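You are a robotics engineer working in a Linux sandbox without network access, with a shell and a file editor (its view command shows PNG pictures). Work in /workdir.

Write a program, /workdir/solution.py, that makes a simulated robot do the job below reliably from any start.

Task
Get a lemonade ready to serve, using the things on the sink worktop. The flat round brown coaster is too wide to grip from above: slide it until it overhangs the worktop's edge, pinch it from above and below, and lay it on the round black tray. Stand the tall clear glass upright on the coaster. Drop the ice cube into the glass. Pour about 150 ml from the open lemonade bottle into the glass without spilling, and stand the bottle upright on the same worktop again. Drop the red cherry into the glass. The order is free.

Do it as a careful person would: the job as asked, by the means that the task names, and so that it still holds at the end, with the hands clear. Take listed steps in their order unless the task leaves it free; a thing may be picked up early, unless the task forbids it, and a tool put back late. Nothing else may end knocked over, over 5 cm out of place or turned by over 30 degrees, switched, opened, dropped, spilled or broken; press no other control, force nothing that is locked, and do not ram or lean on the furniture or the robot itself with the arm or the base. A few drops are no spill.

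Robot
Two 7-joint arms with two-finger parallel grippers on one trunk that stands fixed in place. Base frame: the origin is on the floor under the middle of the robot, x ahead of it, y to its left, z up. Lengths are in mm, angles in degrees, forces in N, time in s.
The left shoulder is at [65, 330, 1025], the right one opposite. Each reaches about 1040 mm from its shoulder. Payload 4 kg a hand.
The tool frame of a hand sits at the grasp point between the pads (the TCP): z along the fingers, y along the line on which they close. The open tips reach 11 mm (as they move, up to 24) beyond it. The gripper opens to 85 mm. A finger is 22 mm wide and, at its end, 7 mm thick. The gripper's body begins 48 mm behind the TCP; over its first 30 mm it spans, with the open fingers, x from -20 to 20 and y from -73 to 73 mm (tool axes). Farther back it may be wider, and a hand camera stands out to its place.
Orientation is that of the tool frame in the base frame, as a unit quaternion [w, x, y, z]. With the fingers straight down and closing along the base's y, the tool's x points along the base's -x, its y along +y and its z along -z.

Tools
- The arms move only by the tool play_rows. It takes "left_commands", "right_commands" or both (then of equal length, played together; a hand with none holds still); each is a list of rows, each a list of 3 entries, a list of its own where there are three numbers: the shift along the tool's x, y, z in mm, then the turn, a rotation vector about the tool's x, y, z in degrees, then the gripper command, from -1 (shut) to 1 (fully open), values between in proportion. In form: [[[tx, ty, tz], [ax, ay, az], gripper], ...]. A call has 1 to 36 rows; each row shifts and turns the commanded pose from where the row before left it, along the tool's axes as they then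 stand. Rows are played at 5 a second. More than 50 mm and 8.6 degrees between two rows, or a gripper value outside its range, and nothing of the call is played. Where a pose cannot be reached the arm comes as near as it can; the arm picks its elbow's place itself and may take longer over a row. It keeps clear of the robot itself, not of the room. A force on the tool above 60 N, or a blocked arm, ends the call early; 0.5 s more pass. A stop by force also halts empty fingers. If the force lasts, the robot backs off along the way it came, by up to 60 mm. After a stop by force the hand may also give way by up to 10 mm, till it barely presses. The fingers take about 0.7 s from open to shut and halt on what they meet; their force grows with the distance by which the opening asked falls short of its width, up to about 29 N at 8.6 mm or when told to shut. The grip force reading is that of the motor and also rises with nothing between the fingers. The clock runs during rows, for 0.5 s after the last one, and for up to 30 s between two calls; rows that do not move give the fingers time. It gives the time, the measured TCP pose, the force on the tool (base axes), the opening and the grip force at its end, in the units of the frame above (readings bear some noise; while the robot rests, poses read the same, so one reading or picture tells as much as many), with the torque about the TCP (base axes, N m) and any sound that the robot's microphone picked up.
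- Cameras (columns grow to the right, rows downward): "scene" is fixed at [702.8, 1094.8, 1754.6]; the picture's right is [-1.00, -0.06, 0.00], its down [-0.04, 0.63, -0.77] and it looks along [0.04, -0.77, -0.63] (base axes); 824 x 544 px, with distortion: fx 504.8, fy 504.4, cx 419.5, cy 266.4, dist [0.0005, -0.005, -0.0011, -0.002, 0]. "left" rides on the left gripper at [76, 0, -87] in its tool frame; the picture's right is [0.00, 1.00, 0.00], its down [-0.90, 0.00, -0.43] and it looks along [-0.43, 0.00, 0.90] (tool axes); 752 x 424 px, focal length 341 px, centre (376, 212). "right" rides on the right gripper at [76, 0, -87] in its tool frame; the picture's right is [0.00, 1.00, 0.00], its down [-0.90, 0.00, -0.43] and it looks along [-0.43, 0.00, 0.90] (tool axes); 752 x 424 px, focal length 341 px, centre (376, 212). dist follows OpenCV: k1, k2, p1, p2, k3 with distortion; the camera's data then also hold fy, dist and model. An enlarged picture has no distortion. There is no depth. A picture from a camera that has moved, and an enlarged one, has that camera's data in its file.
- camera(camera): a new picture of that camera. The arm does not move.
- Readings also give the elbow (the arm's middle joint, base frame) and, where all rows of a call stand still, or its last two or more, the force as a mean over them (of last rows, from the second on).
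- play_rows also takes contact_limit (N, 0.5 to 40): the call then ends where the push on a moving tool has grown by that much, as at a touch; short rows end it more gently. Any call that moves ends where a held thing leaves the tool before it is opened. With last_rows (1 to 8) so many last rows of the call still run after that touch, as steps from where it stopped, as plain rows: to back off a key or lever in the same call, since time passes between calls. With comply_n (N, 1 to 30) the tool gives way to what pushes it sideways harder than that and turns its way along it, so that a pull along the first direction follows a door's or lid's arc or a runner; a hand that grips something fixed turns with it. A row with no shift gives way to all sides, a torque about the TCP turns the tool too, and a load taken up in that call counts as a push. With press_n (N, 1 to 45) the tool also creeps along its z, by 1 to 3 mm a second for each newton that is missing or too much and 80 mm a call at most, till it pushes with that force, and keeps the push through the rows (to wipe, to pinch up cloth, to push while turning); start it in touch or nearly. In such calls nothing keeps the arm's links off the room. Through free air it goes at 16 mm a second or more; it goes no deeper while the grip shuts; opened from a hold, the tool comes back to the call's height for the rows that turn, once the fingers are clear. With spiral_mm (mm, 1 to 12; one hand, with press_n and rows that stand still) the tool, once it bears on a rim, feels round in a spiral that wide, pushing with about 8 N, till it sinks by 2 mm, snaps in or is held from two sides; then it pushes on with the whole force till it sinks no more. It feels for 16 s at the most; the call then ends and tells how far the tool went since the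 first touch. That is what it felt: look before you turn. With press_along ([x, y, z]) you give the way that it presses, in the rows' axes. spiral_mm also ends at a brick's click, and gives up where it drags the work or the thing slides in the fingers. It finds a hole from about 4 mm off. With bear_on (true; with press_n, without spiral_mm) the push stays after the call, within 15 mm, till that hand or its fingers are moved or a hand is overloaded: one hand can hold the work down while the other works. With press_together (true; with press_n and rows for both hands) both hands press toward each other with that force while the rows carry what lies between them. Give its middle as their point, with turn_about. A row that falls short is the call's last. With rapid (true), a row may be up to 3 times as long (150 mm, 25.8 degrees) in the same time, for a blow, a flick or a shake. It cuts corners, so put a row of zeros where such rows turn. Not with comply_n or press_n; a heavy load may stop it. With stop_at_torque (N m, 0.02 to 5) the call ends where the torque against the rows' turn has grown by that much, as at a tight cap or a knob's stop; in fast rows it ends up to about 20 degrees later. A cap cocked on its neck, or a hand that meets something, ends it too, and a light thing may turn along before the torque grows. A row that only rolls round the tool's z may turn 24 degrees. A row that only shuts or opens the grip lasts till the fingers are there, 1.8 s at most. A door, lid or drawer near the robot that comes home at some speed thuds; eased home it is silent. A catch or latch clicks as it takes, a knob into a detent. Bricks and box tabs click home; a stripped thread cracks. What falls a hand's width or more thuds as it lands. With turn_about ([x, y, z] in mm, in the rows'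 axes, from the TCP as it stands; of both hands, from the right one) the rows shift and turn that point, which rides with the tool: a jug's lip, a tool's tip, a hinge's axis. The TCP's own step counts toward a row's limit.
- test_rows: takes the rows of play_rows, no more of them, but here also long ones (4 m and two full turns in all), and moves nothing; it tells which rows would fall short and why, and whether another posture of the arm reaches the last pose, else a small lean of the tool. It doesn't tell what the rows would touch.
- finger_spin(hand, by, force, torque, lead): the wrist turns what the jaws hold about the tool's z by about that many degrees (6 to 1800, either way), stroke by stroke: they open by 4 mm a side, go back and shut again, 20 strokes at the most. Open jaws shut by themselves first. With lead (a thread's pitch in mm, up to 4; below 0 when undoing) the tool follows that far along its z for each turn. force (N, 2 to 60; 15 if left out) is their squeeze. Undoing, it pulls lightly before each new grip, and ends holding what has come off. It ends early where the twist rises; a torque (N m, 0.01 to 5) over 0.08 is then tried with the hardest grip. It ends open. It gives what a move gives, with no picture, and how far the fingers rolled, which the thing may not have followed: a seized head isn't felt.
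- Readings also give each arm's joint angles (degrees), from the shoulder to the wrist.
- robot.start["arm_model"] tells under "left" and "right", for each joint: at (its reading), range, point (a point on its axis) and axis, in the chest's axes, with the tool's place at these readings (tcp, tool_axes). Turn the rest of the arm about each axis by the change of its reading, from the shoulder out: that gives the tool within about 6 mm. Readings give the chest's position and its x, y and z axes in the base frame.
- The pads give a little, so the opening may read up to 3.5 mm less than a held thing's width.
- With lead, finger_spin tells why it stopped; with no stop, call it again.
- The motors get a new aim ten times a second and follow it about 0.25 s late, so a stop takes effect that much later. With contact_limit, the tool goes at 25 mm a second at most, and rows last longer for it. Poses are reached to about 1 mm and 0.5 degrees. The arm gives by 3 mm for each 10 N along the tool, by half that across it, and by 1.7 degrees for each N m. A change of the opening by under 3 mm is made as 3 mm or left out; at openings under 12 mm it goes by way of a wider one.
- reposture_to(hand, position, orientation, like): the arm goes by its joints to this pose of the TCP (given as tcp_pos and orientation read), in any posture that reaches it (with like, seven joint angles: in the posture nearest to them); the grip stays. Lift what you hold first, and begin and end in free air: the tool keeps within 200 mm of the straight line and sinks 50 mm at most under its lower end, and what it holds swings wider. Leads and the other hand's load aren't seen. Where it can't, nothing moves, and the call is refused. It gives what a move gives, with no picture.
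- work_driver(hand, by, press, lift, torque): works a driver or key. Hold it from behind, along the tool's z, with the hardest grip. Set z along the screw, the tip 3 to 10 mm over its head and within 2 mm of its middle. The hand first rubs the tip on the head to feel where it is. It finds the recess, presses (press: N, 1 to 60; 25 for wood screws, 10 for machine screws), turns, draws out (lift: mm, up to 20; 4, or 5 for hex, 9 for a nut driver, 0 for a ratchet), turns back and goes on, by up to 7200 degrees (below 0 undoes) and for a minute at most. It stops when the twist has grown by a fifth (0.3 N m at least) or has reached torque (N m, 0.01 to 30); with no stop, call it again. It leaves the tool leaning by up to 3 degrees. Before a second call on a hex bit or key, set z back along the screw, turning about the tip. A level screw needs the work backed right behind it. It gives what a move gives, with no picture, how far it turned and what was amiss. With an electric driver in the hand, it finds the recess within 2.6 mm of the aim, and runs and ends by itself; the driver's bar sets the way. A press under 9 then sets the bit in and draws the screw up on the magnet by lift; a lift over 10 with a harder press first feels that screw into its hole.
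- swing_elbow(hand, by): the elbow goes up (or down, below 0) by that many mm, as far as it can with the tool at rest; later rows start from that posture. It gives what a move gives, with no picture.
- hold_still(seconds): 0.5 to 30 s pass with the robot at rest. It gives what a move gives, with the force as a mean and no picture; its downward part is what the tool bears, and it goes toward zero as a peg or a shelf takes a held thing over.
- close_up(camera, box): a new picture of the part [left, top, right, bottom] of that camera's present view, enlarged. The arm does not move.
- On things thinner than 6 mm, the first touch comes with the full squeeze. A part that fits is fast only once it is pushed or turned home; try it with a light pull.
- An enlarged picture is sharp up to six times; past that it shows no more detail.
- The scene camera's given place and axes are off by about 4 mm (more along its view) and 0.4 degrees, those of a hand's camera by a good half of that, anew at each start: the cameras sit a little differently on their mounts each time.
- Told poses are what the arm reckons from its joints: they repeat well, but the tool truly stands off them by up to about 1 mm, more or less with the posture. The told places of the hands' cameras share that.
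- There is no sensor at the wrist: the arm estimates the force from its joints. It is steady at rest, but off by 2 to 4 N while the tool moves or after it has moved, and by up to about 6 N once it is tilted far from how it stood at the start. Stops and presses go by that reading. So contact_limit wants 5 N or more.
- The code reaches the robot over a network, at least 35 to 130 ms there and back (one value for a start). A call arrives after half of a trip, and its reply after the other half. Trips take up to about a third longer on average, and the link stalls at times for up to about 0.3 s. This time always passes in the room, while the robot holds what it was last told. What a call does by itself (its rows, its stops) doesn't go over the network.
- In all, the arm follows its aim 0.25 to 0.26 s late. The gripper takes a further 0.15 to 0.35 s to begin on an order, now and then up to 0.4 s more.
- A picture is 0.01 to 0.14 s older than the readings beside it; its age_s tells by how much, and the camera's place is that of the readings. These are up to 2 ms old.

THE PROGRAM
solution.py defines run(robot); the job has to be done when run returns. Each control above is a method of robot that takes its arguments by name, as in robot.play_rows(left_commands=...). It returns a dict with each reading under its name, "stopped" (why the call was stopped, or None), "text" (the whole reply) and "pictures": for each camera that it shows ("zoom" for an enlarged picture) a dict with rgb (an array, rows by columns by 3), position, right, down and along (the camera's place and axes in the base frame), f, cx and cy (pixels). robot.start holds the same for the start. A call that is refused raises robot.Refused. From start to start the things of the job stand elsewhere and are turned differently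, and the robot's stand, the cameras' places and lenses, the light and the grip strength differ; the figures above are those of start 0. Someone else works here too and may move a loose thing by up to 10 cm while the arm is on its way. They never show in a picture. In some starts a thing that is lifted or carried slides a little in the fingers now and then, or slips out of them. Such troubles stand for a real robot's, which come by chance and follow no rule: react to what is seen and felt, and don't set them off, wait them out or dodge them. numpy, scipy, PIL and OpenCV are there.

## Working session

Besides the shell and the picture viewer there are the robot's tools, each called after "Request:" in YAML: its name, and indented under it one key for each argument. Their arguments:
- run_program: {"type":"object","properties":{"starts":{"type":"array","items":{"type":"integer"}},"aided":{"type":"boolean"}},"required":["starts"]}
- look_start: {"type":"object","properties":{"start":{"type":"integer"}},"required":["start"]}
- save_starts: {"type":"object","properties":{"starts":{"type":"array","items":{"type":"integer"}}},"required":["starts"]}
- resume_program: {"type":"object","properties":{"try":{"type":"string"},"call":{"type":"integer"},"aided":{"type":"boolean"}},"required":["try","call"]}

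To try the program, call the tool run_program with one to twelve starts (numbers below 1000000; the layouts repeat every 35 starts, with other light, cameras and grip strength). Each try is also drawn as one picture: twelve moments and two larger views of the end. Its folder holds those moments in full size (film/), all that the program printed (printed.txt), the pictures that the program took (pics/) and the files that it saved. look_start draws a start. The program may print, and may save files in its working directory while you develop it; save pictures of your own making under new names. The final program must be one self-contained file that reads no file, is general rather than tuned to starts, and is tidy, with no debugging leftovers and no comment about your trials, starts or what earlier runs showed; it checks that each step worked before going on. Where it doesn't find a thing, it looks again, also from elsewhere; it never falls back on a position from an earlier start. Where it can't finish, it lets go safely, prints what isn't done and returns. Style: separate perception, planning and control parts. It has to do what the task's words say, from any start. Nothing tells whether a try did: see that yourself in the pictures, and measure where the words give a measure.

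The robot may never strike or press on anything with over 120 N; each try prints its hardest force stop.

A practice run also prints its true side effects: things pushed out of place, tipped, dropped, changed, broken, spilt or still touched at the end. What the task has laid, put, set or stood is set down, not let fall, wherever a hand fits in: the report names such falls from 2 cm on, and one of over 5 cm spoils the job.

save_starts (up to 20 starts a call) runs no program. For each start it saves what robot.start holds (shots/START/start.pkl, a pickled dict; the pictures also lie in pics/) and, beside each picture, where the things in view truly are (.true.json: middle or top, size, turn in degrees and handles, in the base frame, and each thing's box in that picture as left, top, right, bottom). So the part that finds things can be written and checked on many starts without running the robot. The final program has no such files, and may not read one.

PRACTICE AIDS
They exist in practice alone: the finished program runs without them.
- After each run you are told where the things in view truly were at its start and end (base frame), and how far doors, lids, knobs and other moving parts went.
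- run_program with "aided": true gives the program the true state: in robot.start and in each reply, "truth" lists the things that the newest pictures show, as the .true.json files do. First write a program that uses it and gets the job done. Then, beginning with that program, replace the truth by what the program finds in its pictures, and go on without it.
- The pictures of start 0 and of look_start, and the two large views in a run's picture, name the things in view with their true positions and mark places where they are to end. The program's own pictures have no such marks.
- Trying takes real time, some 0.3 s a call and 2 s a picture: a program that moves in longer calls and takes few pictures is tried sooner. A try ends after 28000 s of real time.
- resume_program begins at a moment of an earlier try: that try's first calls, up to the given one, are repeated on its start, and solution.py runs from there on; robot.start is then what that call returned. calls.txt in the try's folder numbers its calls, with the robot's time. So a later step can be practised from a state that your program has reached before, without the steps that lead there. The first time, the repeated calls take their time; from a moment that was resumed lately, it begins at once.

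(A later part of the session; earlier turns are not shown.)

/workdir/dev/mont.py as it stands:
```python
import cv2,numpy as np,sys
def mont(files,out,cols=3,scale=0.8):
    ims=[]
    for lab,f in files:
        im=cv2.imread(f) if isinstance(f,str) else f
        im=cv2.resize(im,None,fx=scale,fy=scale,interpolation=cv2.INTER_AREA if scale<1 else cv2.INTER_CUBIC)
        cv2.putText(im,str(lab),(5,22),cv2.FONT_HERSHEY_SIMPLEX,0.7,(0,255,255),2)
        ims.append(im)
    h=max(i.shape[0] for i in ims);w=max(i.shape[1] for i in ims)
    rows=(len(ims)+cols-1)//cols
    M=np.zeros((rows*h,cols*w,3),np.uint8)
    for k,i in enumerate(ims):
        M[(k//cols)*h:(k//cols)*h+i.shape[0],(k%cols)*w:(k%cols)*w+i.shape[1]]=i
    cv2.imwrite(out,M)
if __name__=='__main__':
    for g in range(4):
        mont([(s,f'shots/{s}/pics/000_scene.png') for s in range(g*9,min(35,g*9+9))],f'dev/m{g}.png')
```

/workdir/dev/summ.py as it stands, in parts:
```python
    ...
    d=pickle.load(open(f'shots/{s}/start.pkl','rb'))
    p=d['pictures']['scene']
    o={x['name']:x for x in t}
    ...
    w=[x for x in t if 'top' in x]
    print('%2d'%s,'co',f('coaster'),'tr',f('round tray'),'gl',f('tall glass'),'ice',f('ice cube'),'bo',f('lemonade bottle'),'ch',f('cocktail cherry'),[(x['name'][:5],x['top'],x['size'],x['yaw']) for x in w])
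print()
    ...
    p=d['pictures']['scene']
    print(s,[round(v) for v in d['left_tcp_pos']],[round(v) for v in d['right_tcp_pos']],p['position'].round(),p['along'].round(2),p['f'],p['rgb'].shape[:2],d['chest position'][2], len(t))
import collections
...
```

View /workdir/dev/m0.png

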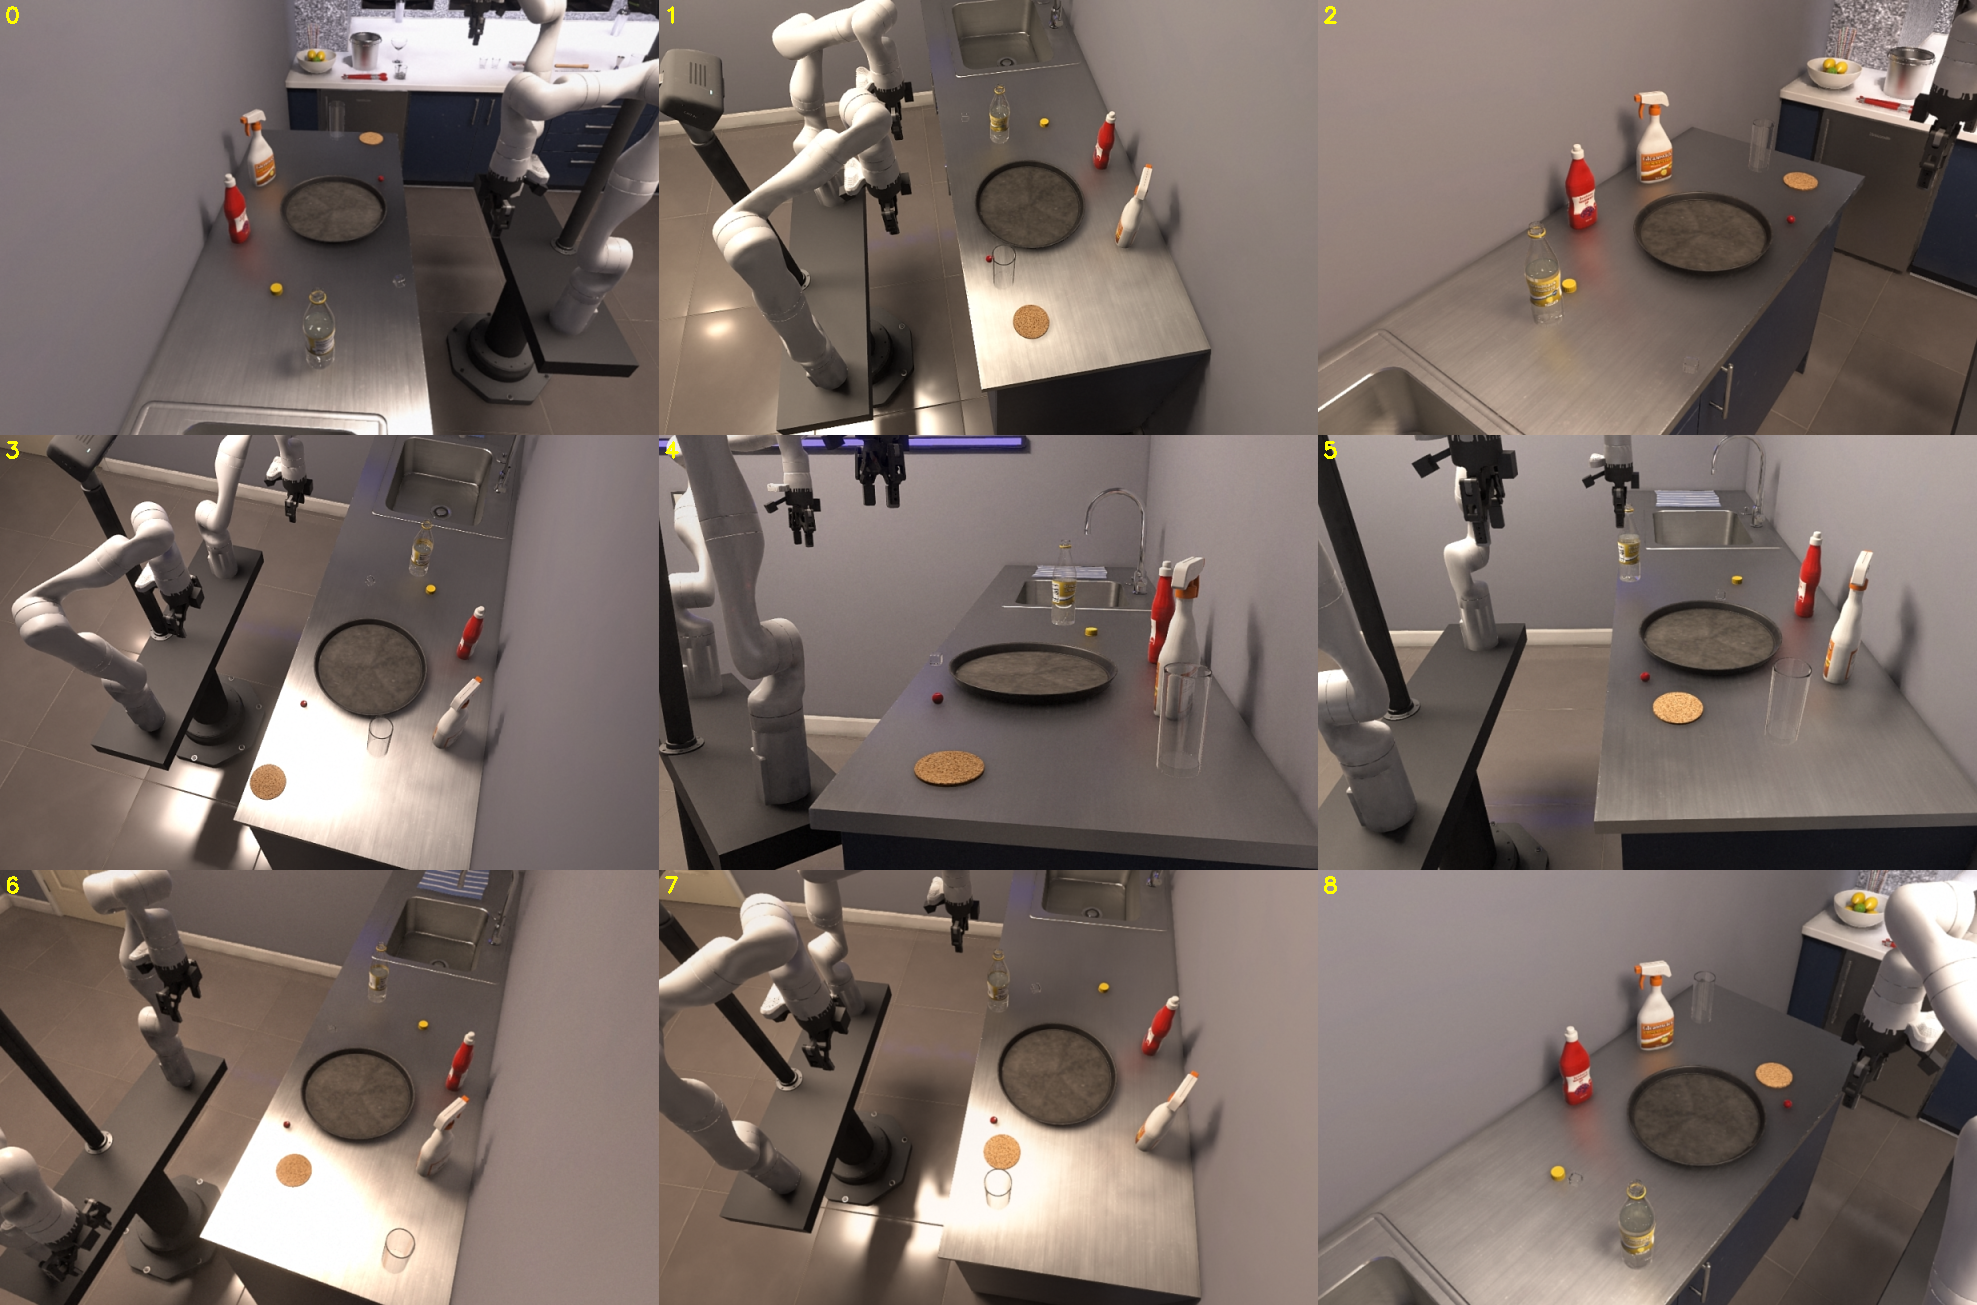

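View /workdir/dev/m1.png

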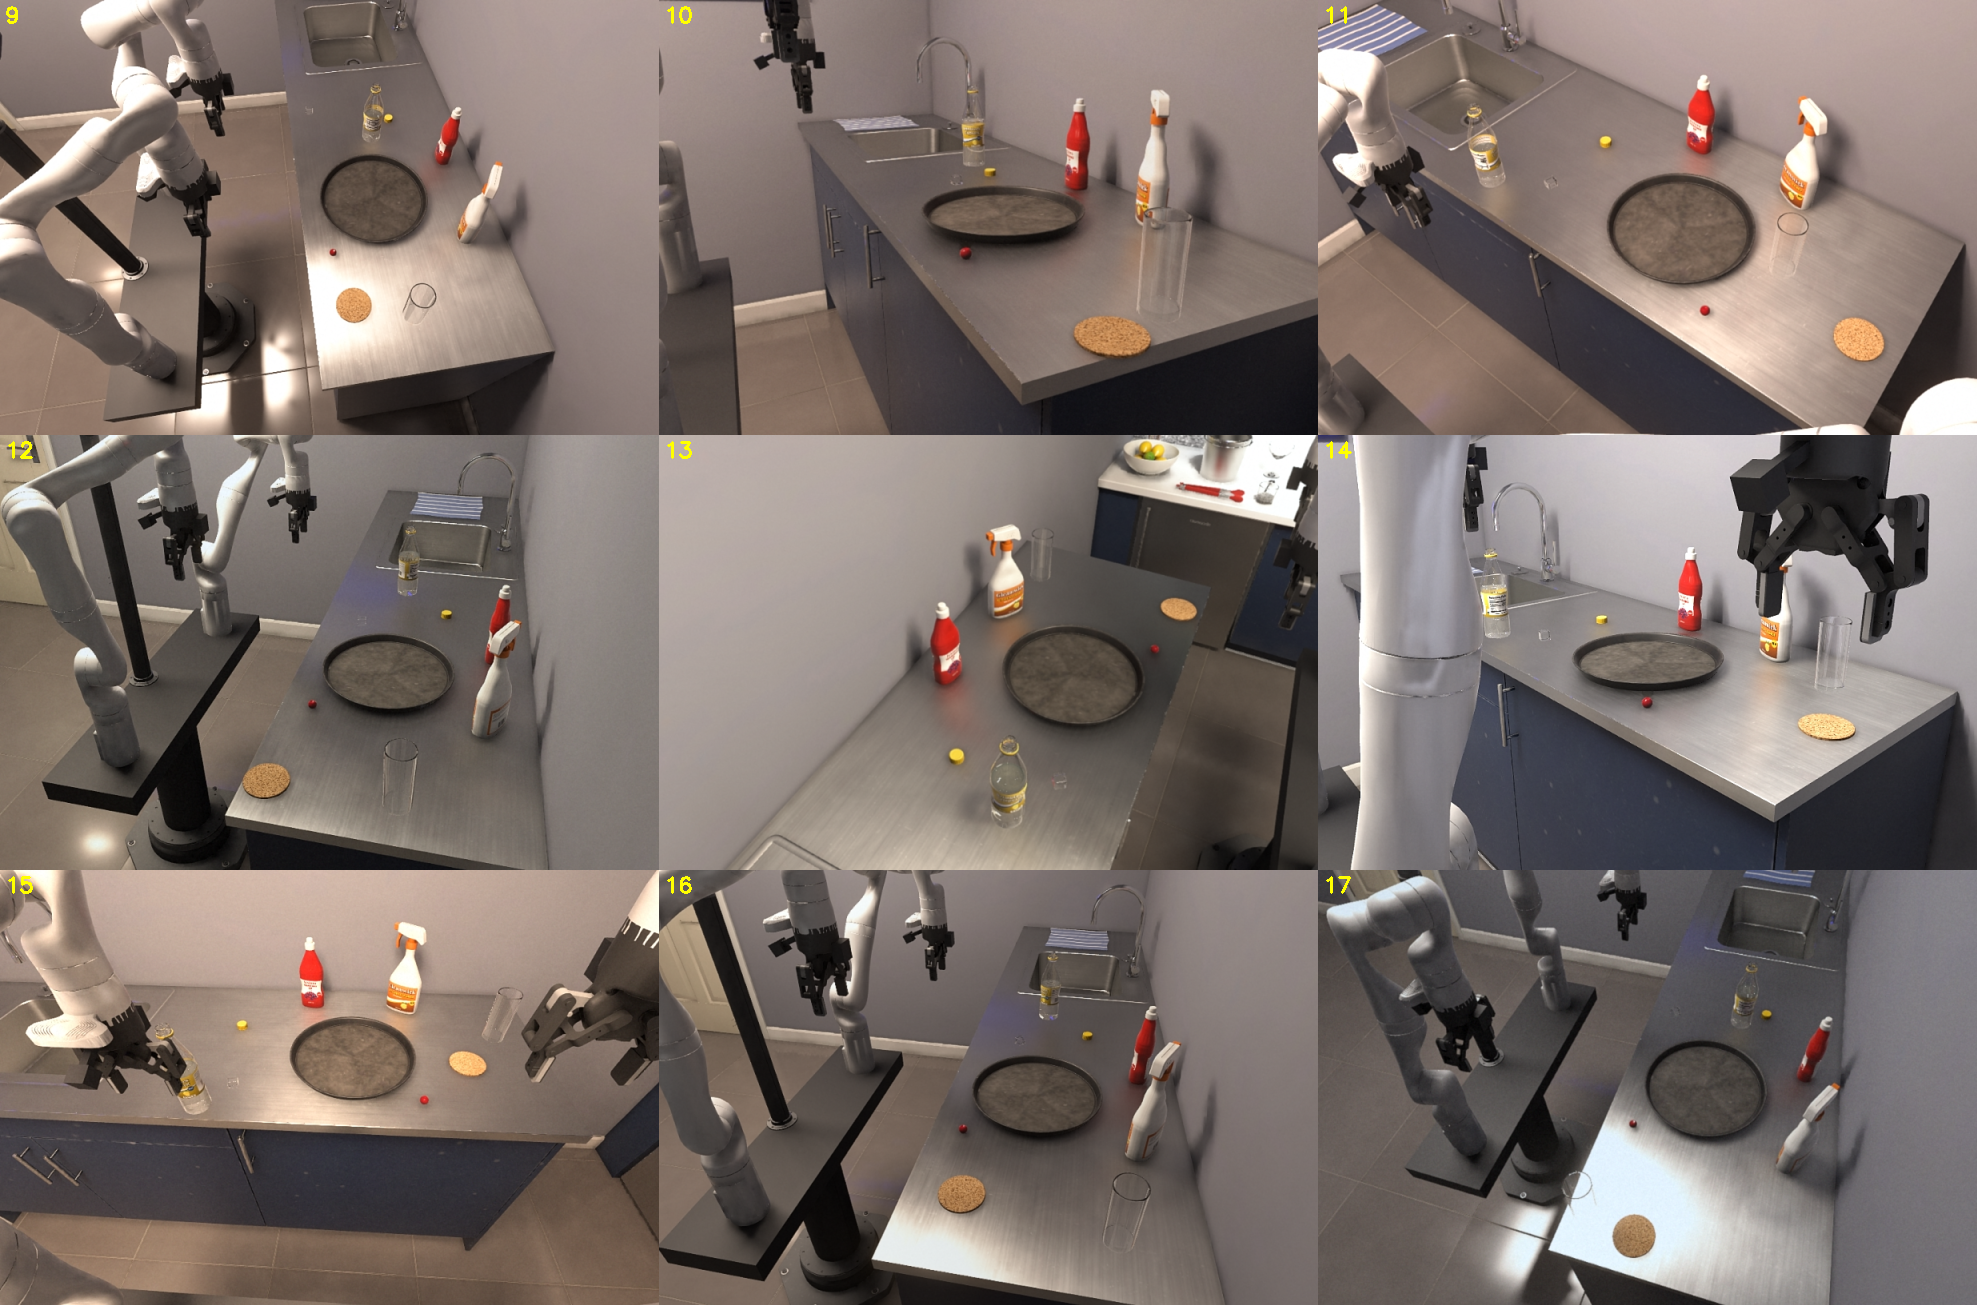

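View /workdir/dev/m2.png

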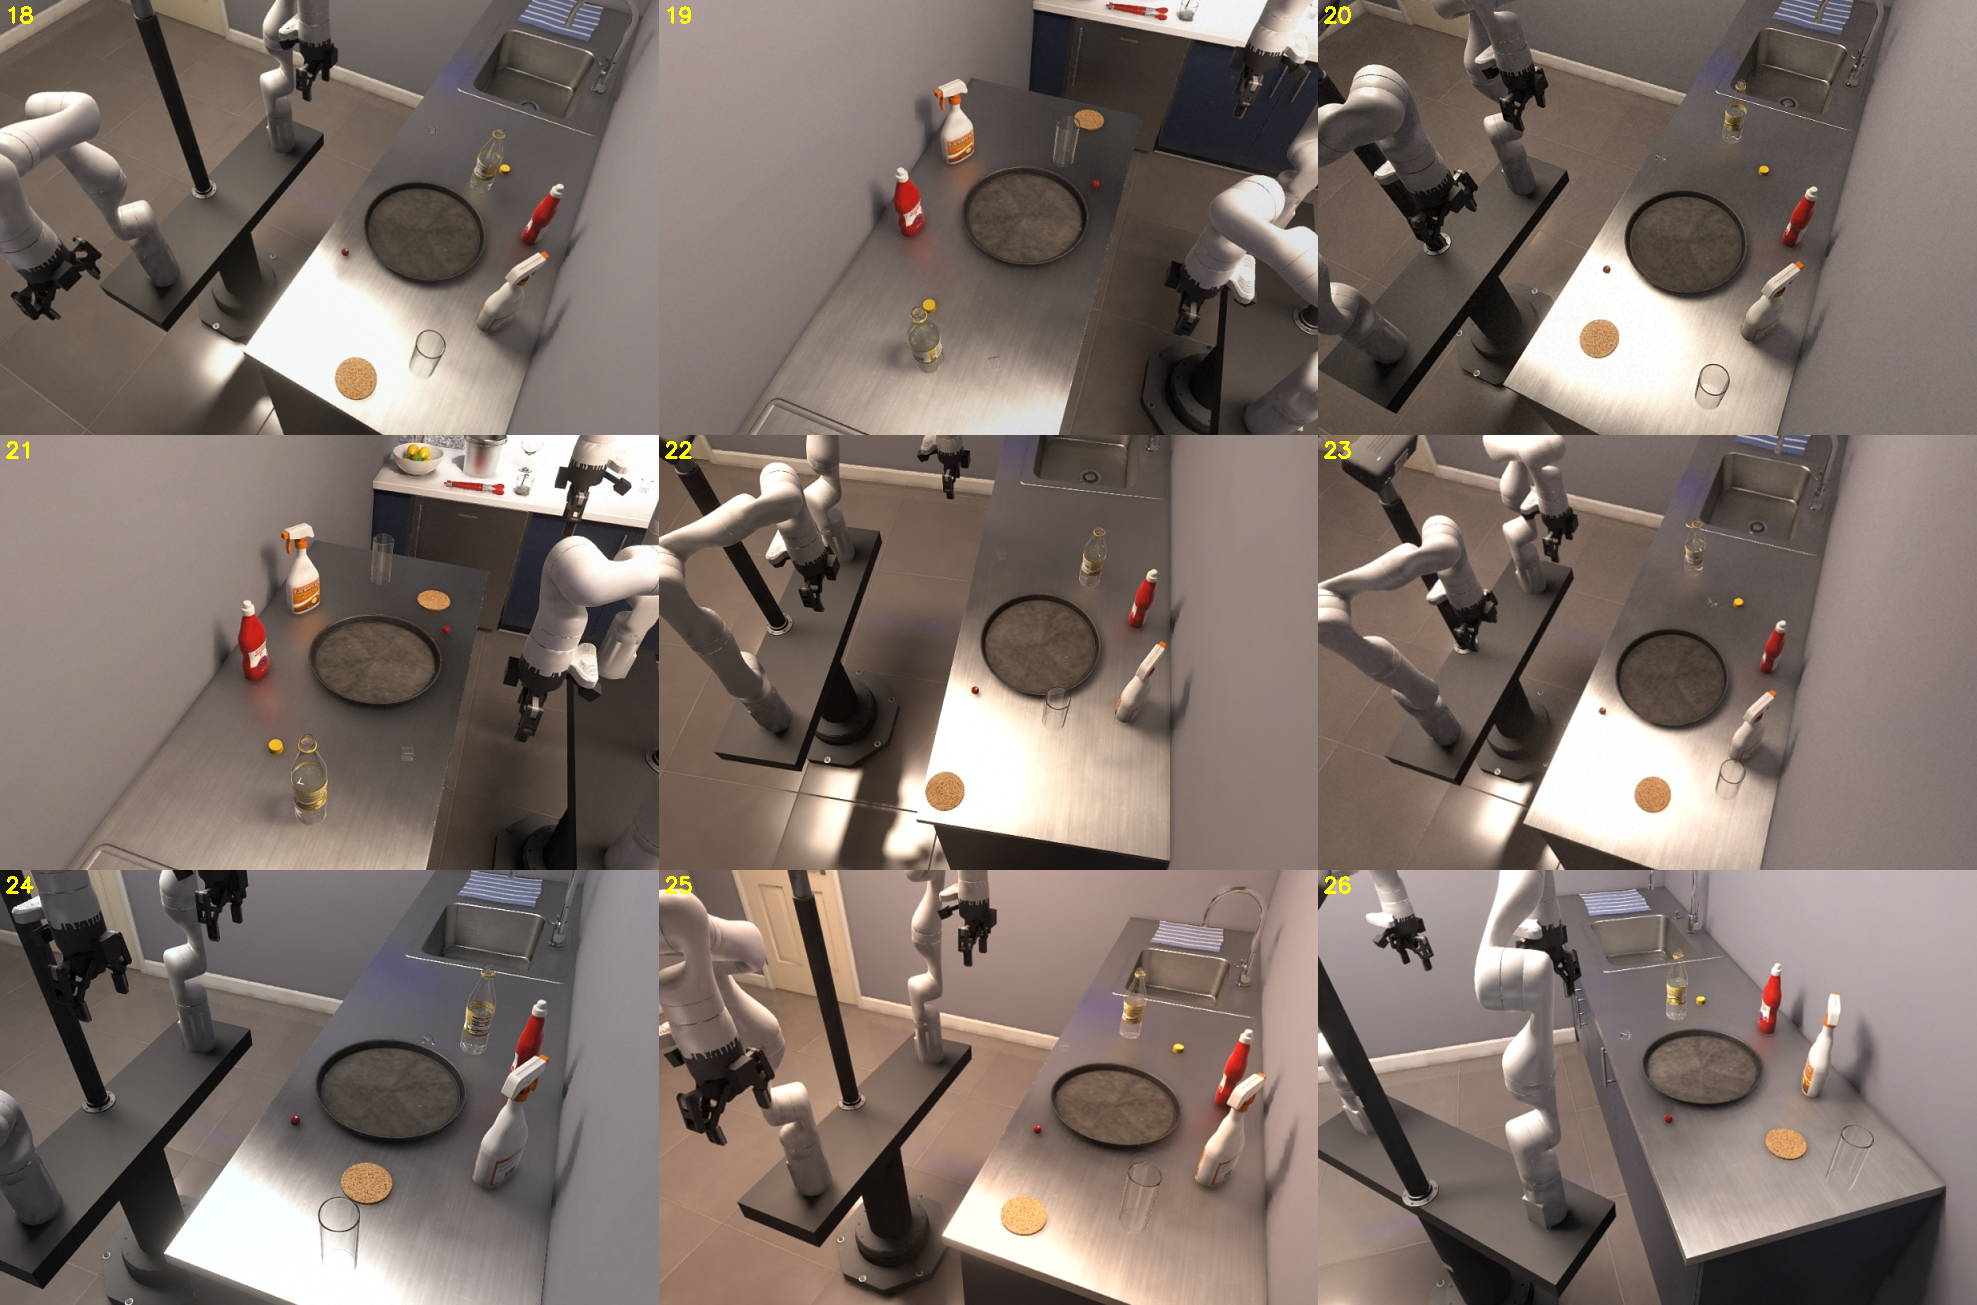

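View /workdir/dev/m3.png

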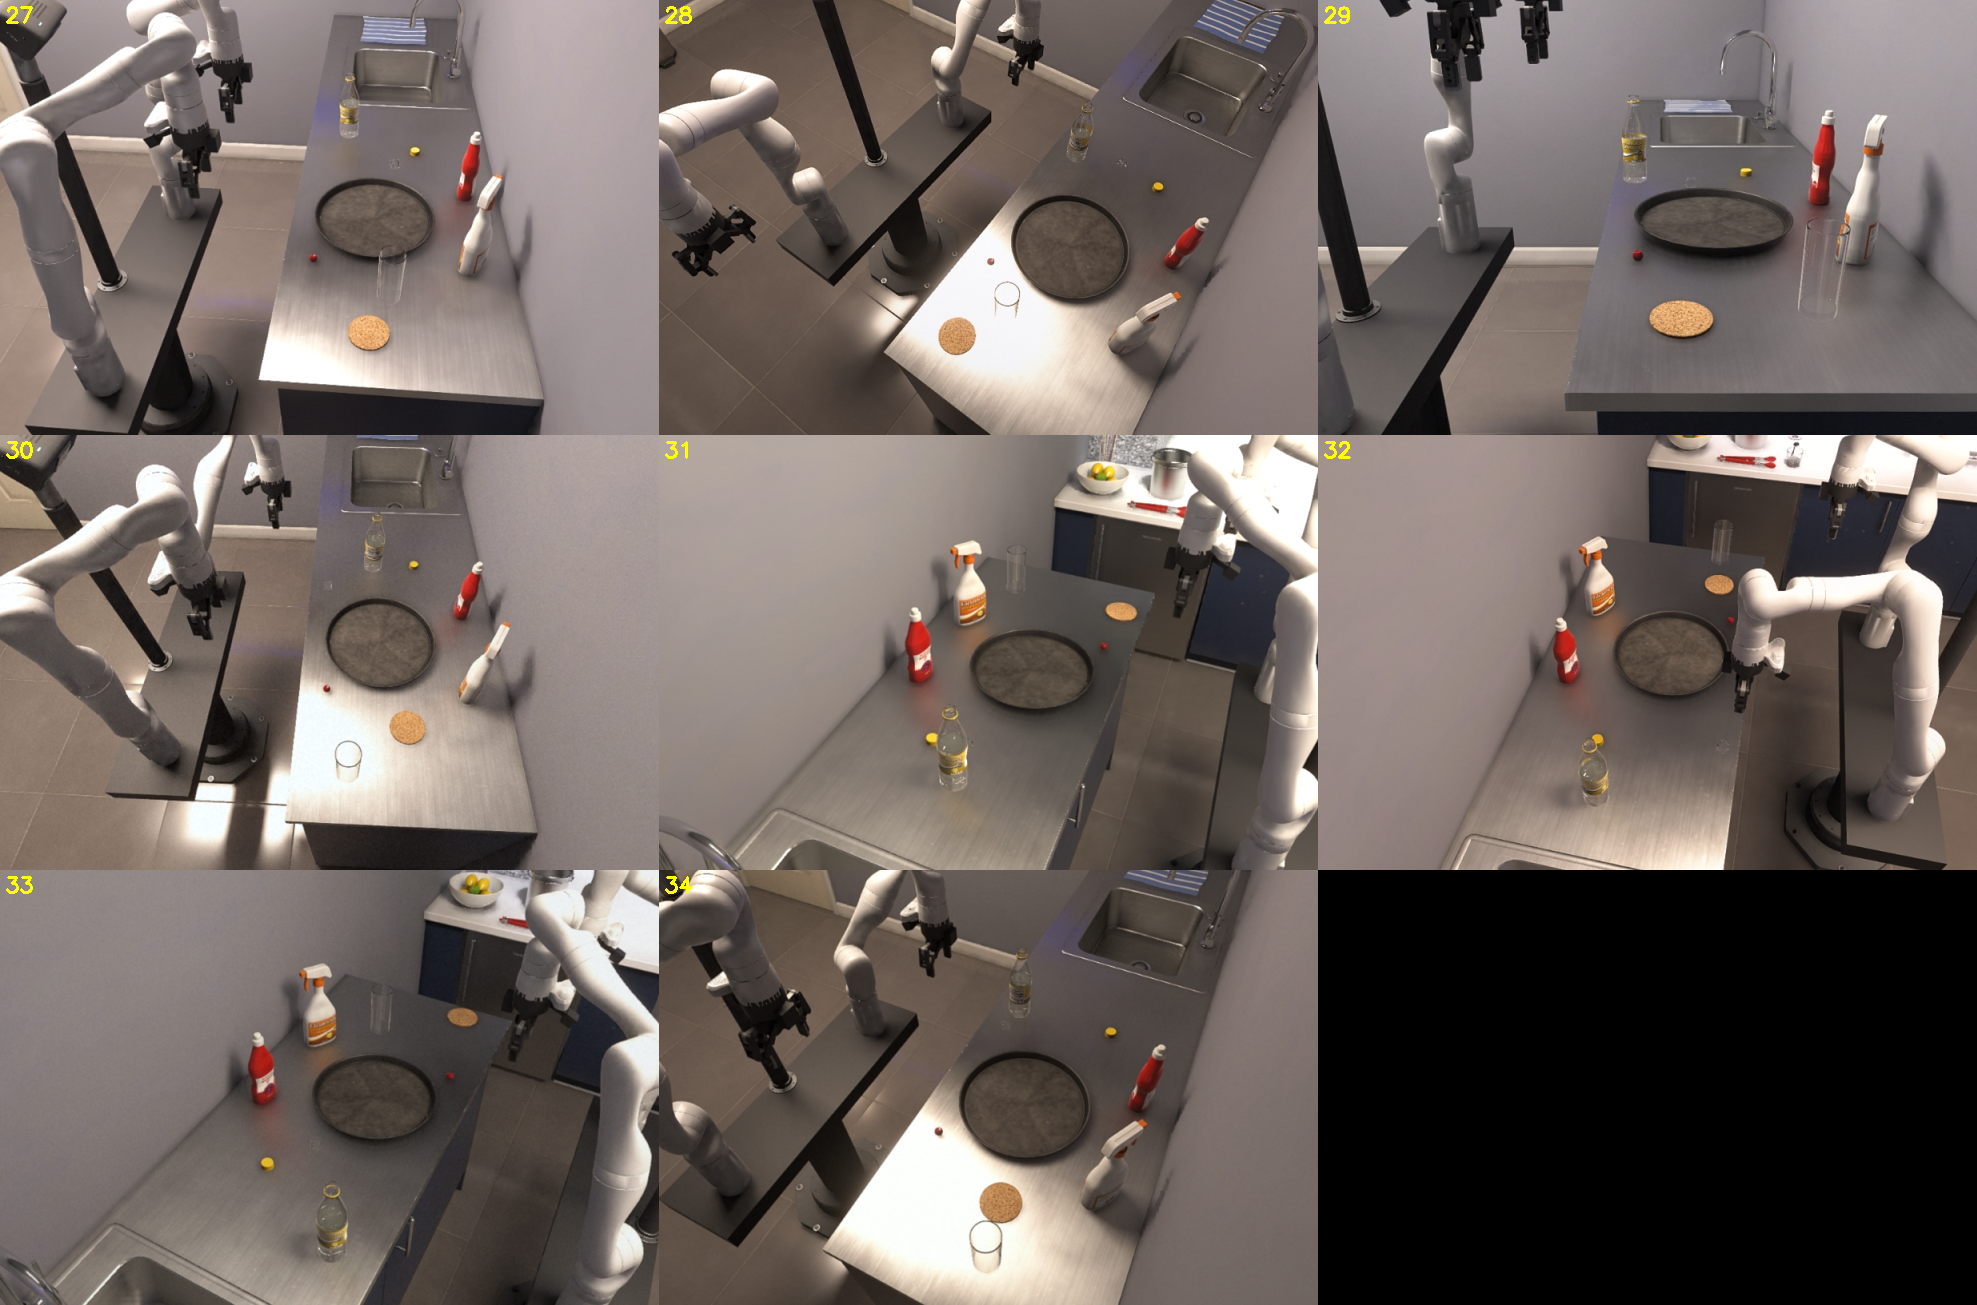

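```bash
cd /workdir
cat > solution.py <<'E'
import numpy as np, pickle, time, os, sys
from scipy.spatial.transform import Rotation as Rot
def show(tag,r):
    print('==',tag,list(r.get('pictures',{}).keys()),r['stopped']); print(r['text'])
def run(robot):
    print(os.getcwd(), sys.version, os.cpu_count())
    print([k for k in dir(robot) if not k.startswith('_')])
    print(robot.start.keys())
    print(robot.start.get('truth'))
    T={t['name']:t for t in robot.start['truth']}
    p=robot.start['pictures']['scene']
    def proj(X):
        d=np.array(X)-p['position']; z=d@p['along']
        return p['cx']+p['f']*(d@p['right'])/z, p['cy']+p['f']*(d@p['down'])/z
    for n,h in (('lemonade bottle',62),('tall glass',45),('ice cube',45)):
        u,v=proj(T[n]['centre'])
        t=time.time()
        r=robot.close_up(camera='scene',box=[int(u-h*1.5),int(v-h),int(u+h*1.5),int(v+h)])
        print(time.time()-t,{k:(v if k!='rgb' else v.shape) for k,v in r['pictures']['zoom'].items()})
    show('zoom',r); print(r.keys())
    t=time.time()
    r=robot.play_rows(left_commands=[[[0,0,-20],[0,0,0],1]]*8)
    print(time.time()-t); show('up',r); print(r.keys())
    r=robot.test_rows(left_commands=[[[-900,0,0],[0,0,0],1]])
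    show('test',r); print(r)
    r=robot.test_rows(left_commands=[[[-20,0,0],[0,0,0],1]])
    show('test',r); print(r)
    r=robot.play_rows(left_commands=[[[0,0,0],[0,0,0],-1]])
    show('shut',r)
    r=robot.camera(camera='left'); show('cam',r)
    for g in (-0.5,0,0.5,1):
        r=robot.play_rows(left_commands=[[[0,0,0],[0,0,0],g]]); print(g,r['left_gripper_width'],r['left_finger_force'],r['clock'])
    def ori(a,pi,roll=0):
        a,pi=np.radians(a),np.radians(pi)
        z=np.array([np.cos(pi)*np.cos(a),np.cos(pi)*np.sin(a),-np.sin(pi)]);x=np.array([np.sin(pi)*np.cos(a),np.sin(pi)*np.sin(a),np.cos(pi)])
        R=np.c_[x,np.cross(z,x),z]@Rot.from_euler('z',roll,degrees=True).as_matrix()
        q=Rot.from_matrix(R).as_quat(); return [float(q[3]),*map(float,q[:3])]
    t=time.time()
    r=robot.reposture_to(hand='left',position=[560,380,1280],orientation=ori(0,45)); print(time.time()-t); show('rep',r)
    r=robot.reposture_to(hand='right',position=[560,-330,1280],orientation=ori(0,45)); show('rep',r)
    robot.camera(camera='left');robot.camera(camera='right');robot.camera(camera='scene')
    r=robot.hold_still(seconds=1); show('hold',r)
E
```

```text
(no output)
```

Request:
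run_program:
  starts: [0]
  aided: true

```text
start 0: the program ran to its end; ended at 28 s after 18 calls; force stops 0; side effects: none; picture: runs/003_start0/film.png
truly, at the start (base frame, mm): coaster middle [642.0, -441.0, 913.0], turned 153.0 degrees; round tray middle [770.0, 50.0, 922.0], turned 180.0 degrees; tall glass middle [787.0, -449.0, 985.0], turned 128.0 degrees; ice cube middle [573.0, 356.0, 922.0], turned 114.0 degrees; lemonade bottle middle [766.0, 587.0, 1026.0], turned -25.0 degrees; right sink unit worktop top [838.0, 90.0, 910.0], turned -90.0 degrees; cocktail cherry middle [610.0, -130.0, 919.0], turned 180.0 degrees
truly, at the end (base frame, mm): coaster middle [642.0, -441.0, 913.0], turned 153.0 degrees; round tray middle [770.0, 50.0, 922.0], turned 180.0 degrees; tall glass middle [787.0, -449.0, 985.0], turned 128.0 degrees; ice cube middle [573.0, 356.0, 922.0], turned 114.0 degrees; lemonade bottle middle [766.0, 587.0, 1026.0], turned -25.0 degrees; right sink unit worktop top [838.0, 90.0, 910.0], turned -90.0 degrees; cocktail cherry middle [610.0, -130.0, 919.0], turned 180.0 degrees
 the tool's z of: [350.0, 0.0]
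chest position: [0.0, -0.1, 1024.8]
chest axes: [[1.0, 0.0, 0.0], [0.0, 1.0, 0.0], [0.0, 0.0, 1.0]]
== cam ['left'] None
taken
-0.5 20.7 0.1 7.0
0 42.8 0.0 8.4
0.5 64.1 0.1 9.8
1 84.8 0.0 11.1
9.592941045761108
== rep [] None
clock: 19.2
left_tcp_pos: [560.0, 379.9, 1280.0]
left_orientation: [0.001, 0.924, 0.001, 0.383]
left_wrist_force: [0.6, 1.0, 3.4]
left_torque: [0.11, 0.26, -0.11]
left_gripper_width: 84.8
left_finger_force: 0.0
left_joint angles: [91.0, -26.6, 61.1, 85.0, 43.4, 66.0, -26.5]
left_elbow: [72.0, 513.0, 1402.9]
right_tcp_pos: [253.0, -619.6, 1270.9]
right_orientation: [0.0, 0.0, 1.0, 0.0]
right_wrist_force: [0.5, 1.2, 0.4]
right_torque: [-0.32, 0.2, -0.04]
right_gripper_width: 85.1
right_finger_force: 0.1
right_joint angles: [-45.0, 8.9, 15.6, 54.8, -2.6, 116.6, -120.8]
right_elbow: [102.9, -381.2, 1440.1]
chest position: [0.0, -0.1, 1024.8]
chest axes: [[1.0, 0.0, 0.0], [0.0, 1.0, 0.0], [0.0, 0.0, 1.0]]
== rep [] None
clock: 26.0
left_tcp_pos: [560.0, 380.0, 1280.0]
left_orientation: [0.002, 0.924, 0.001, 0.383]
left_wrist_force: [2.6, 0.1, 2.6]
left_torque: [0.34, 0.4, -0.11]
left_gripper_width: 84.8
left_finger_force: 0.0
left_joint angles: [91.0, -26.6, 61.1, 85.0, 43.3, 65.9, -26.5]
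left_elbow: [72.0, 513.0, 1402.9]
right_tcp_pos: [559.7, -329.7, 1280.5]
right_orientation: [0.002, 0.923, 0.0, 0.384]
right_wrist_force: [0.2, -1.6, -0.1]
right_torque: [-0.12, -0.01, 0.31]
right_gripper_width: 85.1
right_finger_force: 0.0
right_joint angles: [11.9, -4.4, 10.5, 84.5, 2.2, 54.7, -1.6]
right_elbow: [30.0, -342.0, 1444.1]
chest position: [0.0, -0.1, 1024.8]
chest axes: [[1.0, 0.0, 0.0], [0.0, 1.0, 0.0], [0.0, 0.0, 1.0]]
== hold [] None
clock: 28.0
left_tcp_pos: [560.0, 380.0, 1280.0]
left_orientation: [0.002, 0.924, 0.001, 0.383]
left_wrist_force: [2.5, 0.0, 2.6]
left_mean force: [2.56, 0.11, 2.68]
left_torque: [0.34, 0.38, -0.12]
left_gripper_width: 84.8
left_finger_force: 0.1
left_joint angles: [91.0, -26.6, 61.1, 85.0, 43.3, 65.9, -26.5]
left_elbow: [72.0, 513.0, 1402.9]
right_tcp_pos: [559.9, -329.7, 1280.2]
right_orientation: [0.002, 0.923, -0.001, 0.384]
right_wrist_force: [0.1, -1.6, 0.2]
right_mean force: [0.14, -1.59, 0.06]
right_torque: [-0.12, 0.01, 0.31]
right_gripper_width: 85.1
right_finger_force: 0.1
right_joint angles: [11.9, -4.4, 10.5, 84.5, 2.2, 54.7, -1.6]
right_elbow: [31.1, -342.0, 1443.8]
chest position: [0.0, -0.1, 1024.8]
chest axes: [[1.0, 0.0, 0.0], [0.0, 1.0, 0.0], [0.0, 0.0, 1.0]]
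```

```bash
cd /workdir; ls runs/003_start0 runs/003_start0/*/; cat runs/003_start0/calls.txt; grep -v -E '^(right_|chest|left_elbow|left_torque)' runs/003_start0/printed.txt | cut -c1-900 | head -90
```

```text
runs/003_start0:
calls.txt
film
film.png
pics
printed.txt
solution.py

runs/003_start0/film/:
00_0s.png
01_6s.png
02_6s.png
03_11s.png
04_11s.png
05_19s.png
06_19s.png
07_26s.png
08_26s.png
09_26s.png
10_26s.png
11_28s.png

runs/003_start0/pics/:
000_left.json
000_left.png
000_right.json
000_right.png
000_scene.json
000_scene.png
001_zoom.json
001_zoom.png
002_zoom.json
002_zoom.png
003_zoom.json
003_zoom.png
009_left.json
009_left.png
019_left.json
019_left.png
020_right.json
020_right.png
021_scene.json
021_scene.png
1 0.1 s close_up
2 0.3 s close_up
3 0.5 s close_up
4 3.5 s play_rows
5 3.6 s test_rows
6 3.7 s test_rows
7 5.6 s play_rows
8 5.8 s camera
9 7.0 s play_rows
10 8.4 s play_rows
11 9.8 s play_rows
12 11.1 s play_rows
13 19.2 s reposture_to
14 26.0 s reposture_to
15 26.1 s camera
16 26.3 s camera
17 26.4 s camera
18 28.0 s hold_still
/workdir/runs/003_start0 3.13.15 (main, Aug  5 2026, 12:25:43) [GCC 15.3.0] 2
['Refused', 'start']
dict_keys(['stopped', 'text', 'clock', 'left_tcp_pos', 'left_orientation', 'left_wrist_force', 'left_torque', 'left_gripper_width', 'left_finger_force', 'left_joint angles', 'left_elbow', 'right_tcp_pos', 'right_orientation', 'right_wrist_force', 'right_torque', 'right_gripper_width', 'right_finger_force', 'right_joint angles', 'right_elbow', 'chest position', 'chest axes', 'truth', 'pictures', 'arm_model'])
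[{'name': 'coaster', 'centre': [642.0, -441.0, 913.0], 'size': [100.0, 100.0, 6.0], 'yaw': 153.0, 'tilt': 0, 'foot_top_z': [910.0, 916.0]}, {'name': 'round tray', 'centre': [770.0, 50.0, 922.0], 'size': [350.0, 350.0, 24.0], 'yaw': 180.0, 'tilt': 0, 'foot_top_z': [910.0, 934.0]}, {'name': 'tall glass', 'centre': [787.0, -449.0, 985.0], 'size': [64.0, 62.0, 150.0], 'yaw': 128.0, 'tilt': 0, 'foot_top_z': [910.0, 1060.0]}, {'name': 'ice cube', 'centre': [573.0, 356.0, 922.0], 'size': [26.0, 26.0, 24.0], 'yaw': 114.0, 'tilt': 0, 'foot_top_z': [910.0, 934.0]}, {'name': 'lemonade bottle', 'centre': [766.0, 587.0, 1026.0], 'size': [66.0, 66.0, 233.0], 'yaw': -25.0, 'tilt': 0, 'foot_top_z': [910.0, 1143.0]}, {'name': 'right sink unit worktop', 'top': [838.0, 90.0, 910.0], 'size': [1173.0, 596.0], 'yaw': -90.0}, {'name': 'cocktail cherry', 'centre': [610.0, -130.0, 919.0], 'size': [21.0, 20.0, 19
1.5358800888061523 {'position': array([ 702.8, 1094.8, 1754.6]), 'right': array([-0.9983, -0.058 ,  0.    ]), 'down': array([-0.0368,  0.633 , -0.7733]), 'along': array([ 0.0449, -0.772 , -0.634 ]), 'f': 2201.6, 'cx': 500.3, 'cy': -343.0, 'age_s': 0.022, 'rgb': (543, 824, 3)}
1.1980137825012207 {'position': array([ 702.8, 1094.8, 1754.6]), 'right': array([-0.9983, -0.058 ,  0.    ]), 'down': array([-0.0368,  0.633 , -0.7733]), 'along': array([ 0.0449, -0.772 , -0.634 ]), 'f': 3044.0, 'cx': 405.4, 'cy': 973.4, 'age_s': 0.035, 'rgb': (543, 824, 3)}
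0.9195630550384521 {'position': array([ 702.8, 1094.8, 1754.6]), 'right': array([-0.9983, -0.058 ,  0.    ]), 'down': array([-0.0368,  0.633 , -0.7733]), 'along': array([ 0.0449, -0.772 , -0.634 ]), 'f': 3032.8, 'cx': -63.8, 'cy': -232.1, 'age_s': 0.032, 'rgb': (543, 824, 3)}
== zoom ['zoom'] None
6.01 times; it has an f, cx and cy of its own
dict_keys(['stopped', 'text', '6.01 times; it has an f, cx and cy of its own', 'truth', 'pictures'])
3.1943585872650146
== up [] None
clock: 3.5
left_tcp_pos: [373.4, 335.1, 1278.7]
left_orientation: [-0.002, 0.0, 1.0, 0.002]
left_wrist_force: [2.6, 1.1, -0.3]
left_gripper_width: 85.1
left_finger_force: 0.1
left_joint angles: [44.3, 5.2, 53.9, 59.3, -4.5, 117.7, -172.6]
left hand out of reach, approached as far as the arm can: row 8 (row 8: joint 6 at its end (1 is at the shoulder); short by 10.0 mm and 0.0 degrees)
left joints allow a turn about the tool's z of: [350.0, 0.0]
dict_keys(['stopped', 'text', 'clock', 'left_tcp_pos', 'left_orientation', 'left_wrist_force', 'left_torque', 'left_gripper_width', 'left_finger_force', 'left_joint angles', 'left_elbow', 'left hand out of reach, approached as far as the arm can', 'right_tcp_pos', 'right_orientation', 'right_wrist_force', 'right_torque', 'right_gripper_width', 'right_finger_force', 'right_joint angles', 'right_elbow', "left joints allow a turn about the tool's z of", 'chest position', 'chest axes', 'truth', 'pictures'])
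== test [] None
left hand would fall short: row 1 (row 1: joint 6, 7 at its end (1 is at the shoulder); short by 861.0 mm and 1.0 degrees; no clear posture reaches the last pose from here)
{'stopped': None, 'text': 'left hand would fall short: row 1 (row 1: joint 6, 7 at its end (1 is at the shoulder); short by 861.0 mm and 1.0 degrees; no clear posture reaches the last pose from here)', 'left hand would fall short': 'row 1 (row 1: joint 6, 7 at its end (1 is at the shoulder); short by 861.0 mm and 1.0 degrees; no clear posture reaches the last pose from here)', 'truth': [{'name': 'coaster', 'centre': [642.0, -441.0, 913.0], 'size': [100.0, 100.0, 6.0], 'yaw': 153.0, 'tilt': 0, 'foot_top_z': [910.0, 916.0]}, {'name': 'round tray', 'centre': [770.0, 50.0, 922.0], 'size': [350.0, 350.0, 24.0], 'yaw': 180.0, 'tilt': 0, 'foot_top_z': [910.0, 934.0]}, {'name': 'tall glass', 'centre': [787.0, -449.0, 985.0], 'size': [64.0, 62.0, 150.0], 'yaw': 128.0, 'tilt': 0, 'foot_top_z': [910.0, 1060.0]}, {'name': 'ice cube', 'centre': [573.0, 356.0, 922.0], 'size': [26.0, 26.0, 24.0], 'yaw'
== test [] None
every row is in reach
{'stopped': None, 'text': 'every row is in reach', 'every row is in reach': '', 'truth': [{'name': 'coaster', 'centre': [642.0, -441.0, 913.0], 'size': [100.0, 100.0, 6.0], 'yaw': 153.0, 'tilt': 0, 'foot_top_z': [910.0, 916.0]}, {'name': 'round tray', 'centre': [770.0, 50.0, 922.0], 'size': [350.0, 350.0, 24.0], 'yaw': 180.0, 'tilt': 0, 'foot_top_z': [910.0, 934.0]}, {'name': 'tall glass', 'centre': [787.0, -449.0, 985.0], 'size': [64.0, 62.0, 150.0], 'yaw': 128.0, 'tilt': 0, 'foot_top_z': [910.0, 1060.0]}, {'name': 'ice cube', 'centre': [573.0, 356.0, 922.0], 'size': [26.0, 26.0, 24.0], 'yaw': 114.0, 'tilt': 0, 'foot_top_z': [910.0, 934.0]}, {'name': 'lemonade bottle',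 'centre': [766.0, 587.0, 1026.0], 'size': [66.0, 66.0, 233.0], 'yaw': -25.0, 'tilt': 0, 'foot_top_z': [910.0, 1143.0]}, {'name': 'right sink unit worktop', 'top': [838.0, 90.0, 910.0], 'size': [1173.0, 596.0], 'yaw': -90.
== shut [] None
clock: 5.6
left_tcp_pos: [373.4, 335.1, 1278.7]
left_orientation: [-0.002, 0.0, 1.0, 0.002]
left_wrist_force: [2.6, 1.0, -0.2]
left_mean force: [2.56, 1.13, -0.27]
left_gripper_width: 0.0
left_finger_force: 21.5
left_joint angles: [44.3, 5.2, 53.9, 59.3, -4.5, 117.7, -172.6]
left joints allow a turn about the tool's z of: [350.0, 0.0]
== cam ['left'] None
taken
-0.5 20.7 0.1 7.0
0 42.8 0.0 8.4
0.5 64.1 0.1 9.8
1 84.8 0.0 11.1
9.592941045761108
== rep [] None
clock: 19.2
left_tcp_pos: [560.0, 379.9, 1280.0]
left_orientation: [0.001, 0.924, 0.001, 0.383]
left_wrist_force: [0.6, 1.0, 3.4]
left_gripper_width: 84.8
left_finger_force: 0.0
left_joint angles: [91.0, -26.6, 61.1, 85.0, 43.4, 66.0, -26.5]
== rep [] None
clock: 26.0
left_tcp_pos: [560.0, 380.0, 1280.0]
left_orientation: [0.002, 0.924, 0.001, 0.383]
left_wrist_force: [2.6, 0.1, 2.6]
left_gripper_width: 84.8
left_finger_force: 0.0
left_joint angles: [91.0, -26.6, 61.1, 85.0, 43.3, 65.9, -26.5]
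== hold [] None
clock: 28.0
left_tcp_pos: [560.0, 380.0, 1280.0]
left_orientation: [0.002, 0.924, 0.001, 0.383]
left_wrist_force: [2.5, 0.0, 2.6]
left_mean force: [2.56, 0.11, 2.68]
left_gripper_width: 84.8
left_finger_force: 0.1
left_joint angles: [91.0, -26.6, 61.1, 85.0, 43.3, 65.9, -26.5]
```

```bash
cd /workdir; python3 -c "
import sys; sys.path.insert(0,'dev')
from mont import mont
P='runs/003_start0/pics/'
mont([(n,P+n+'.png') for n in ['001_zoom','002_zoom','003_zoom','009_left','019_left','020_right']],'dev/v.png',cols=2,scale=1.0)"
```

```text
(no output)
```

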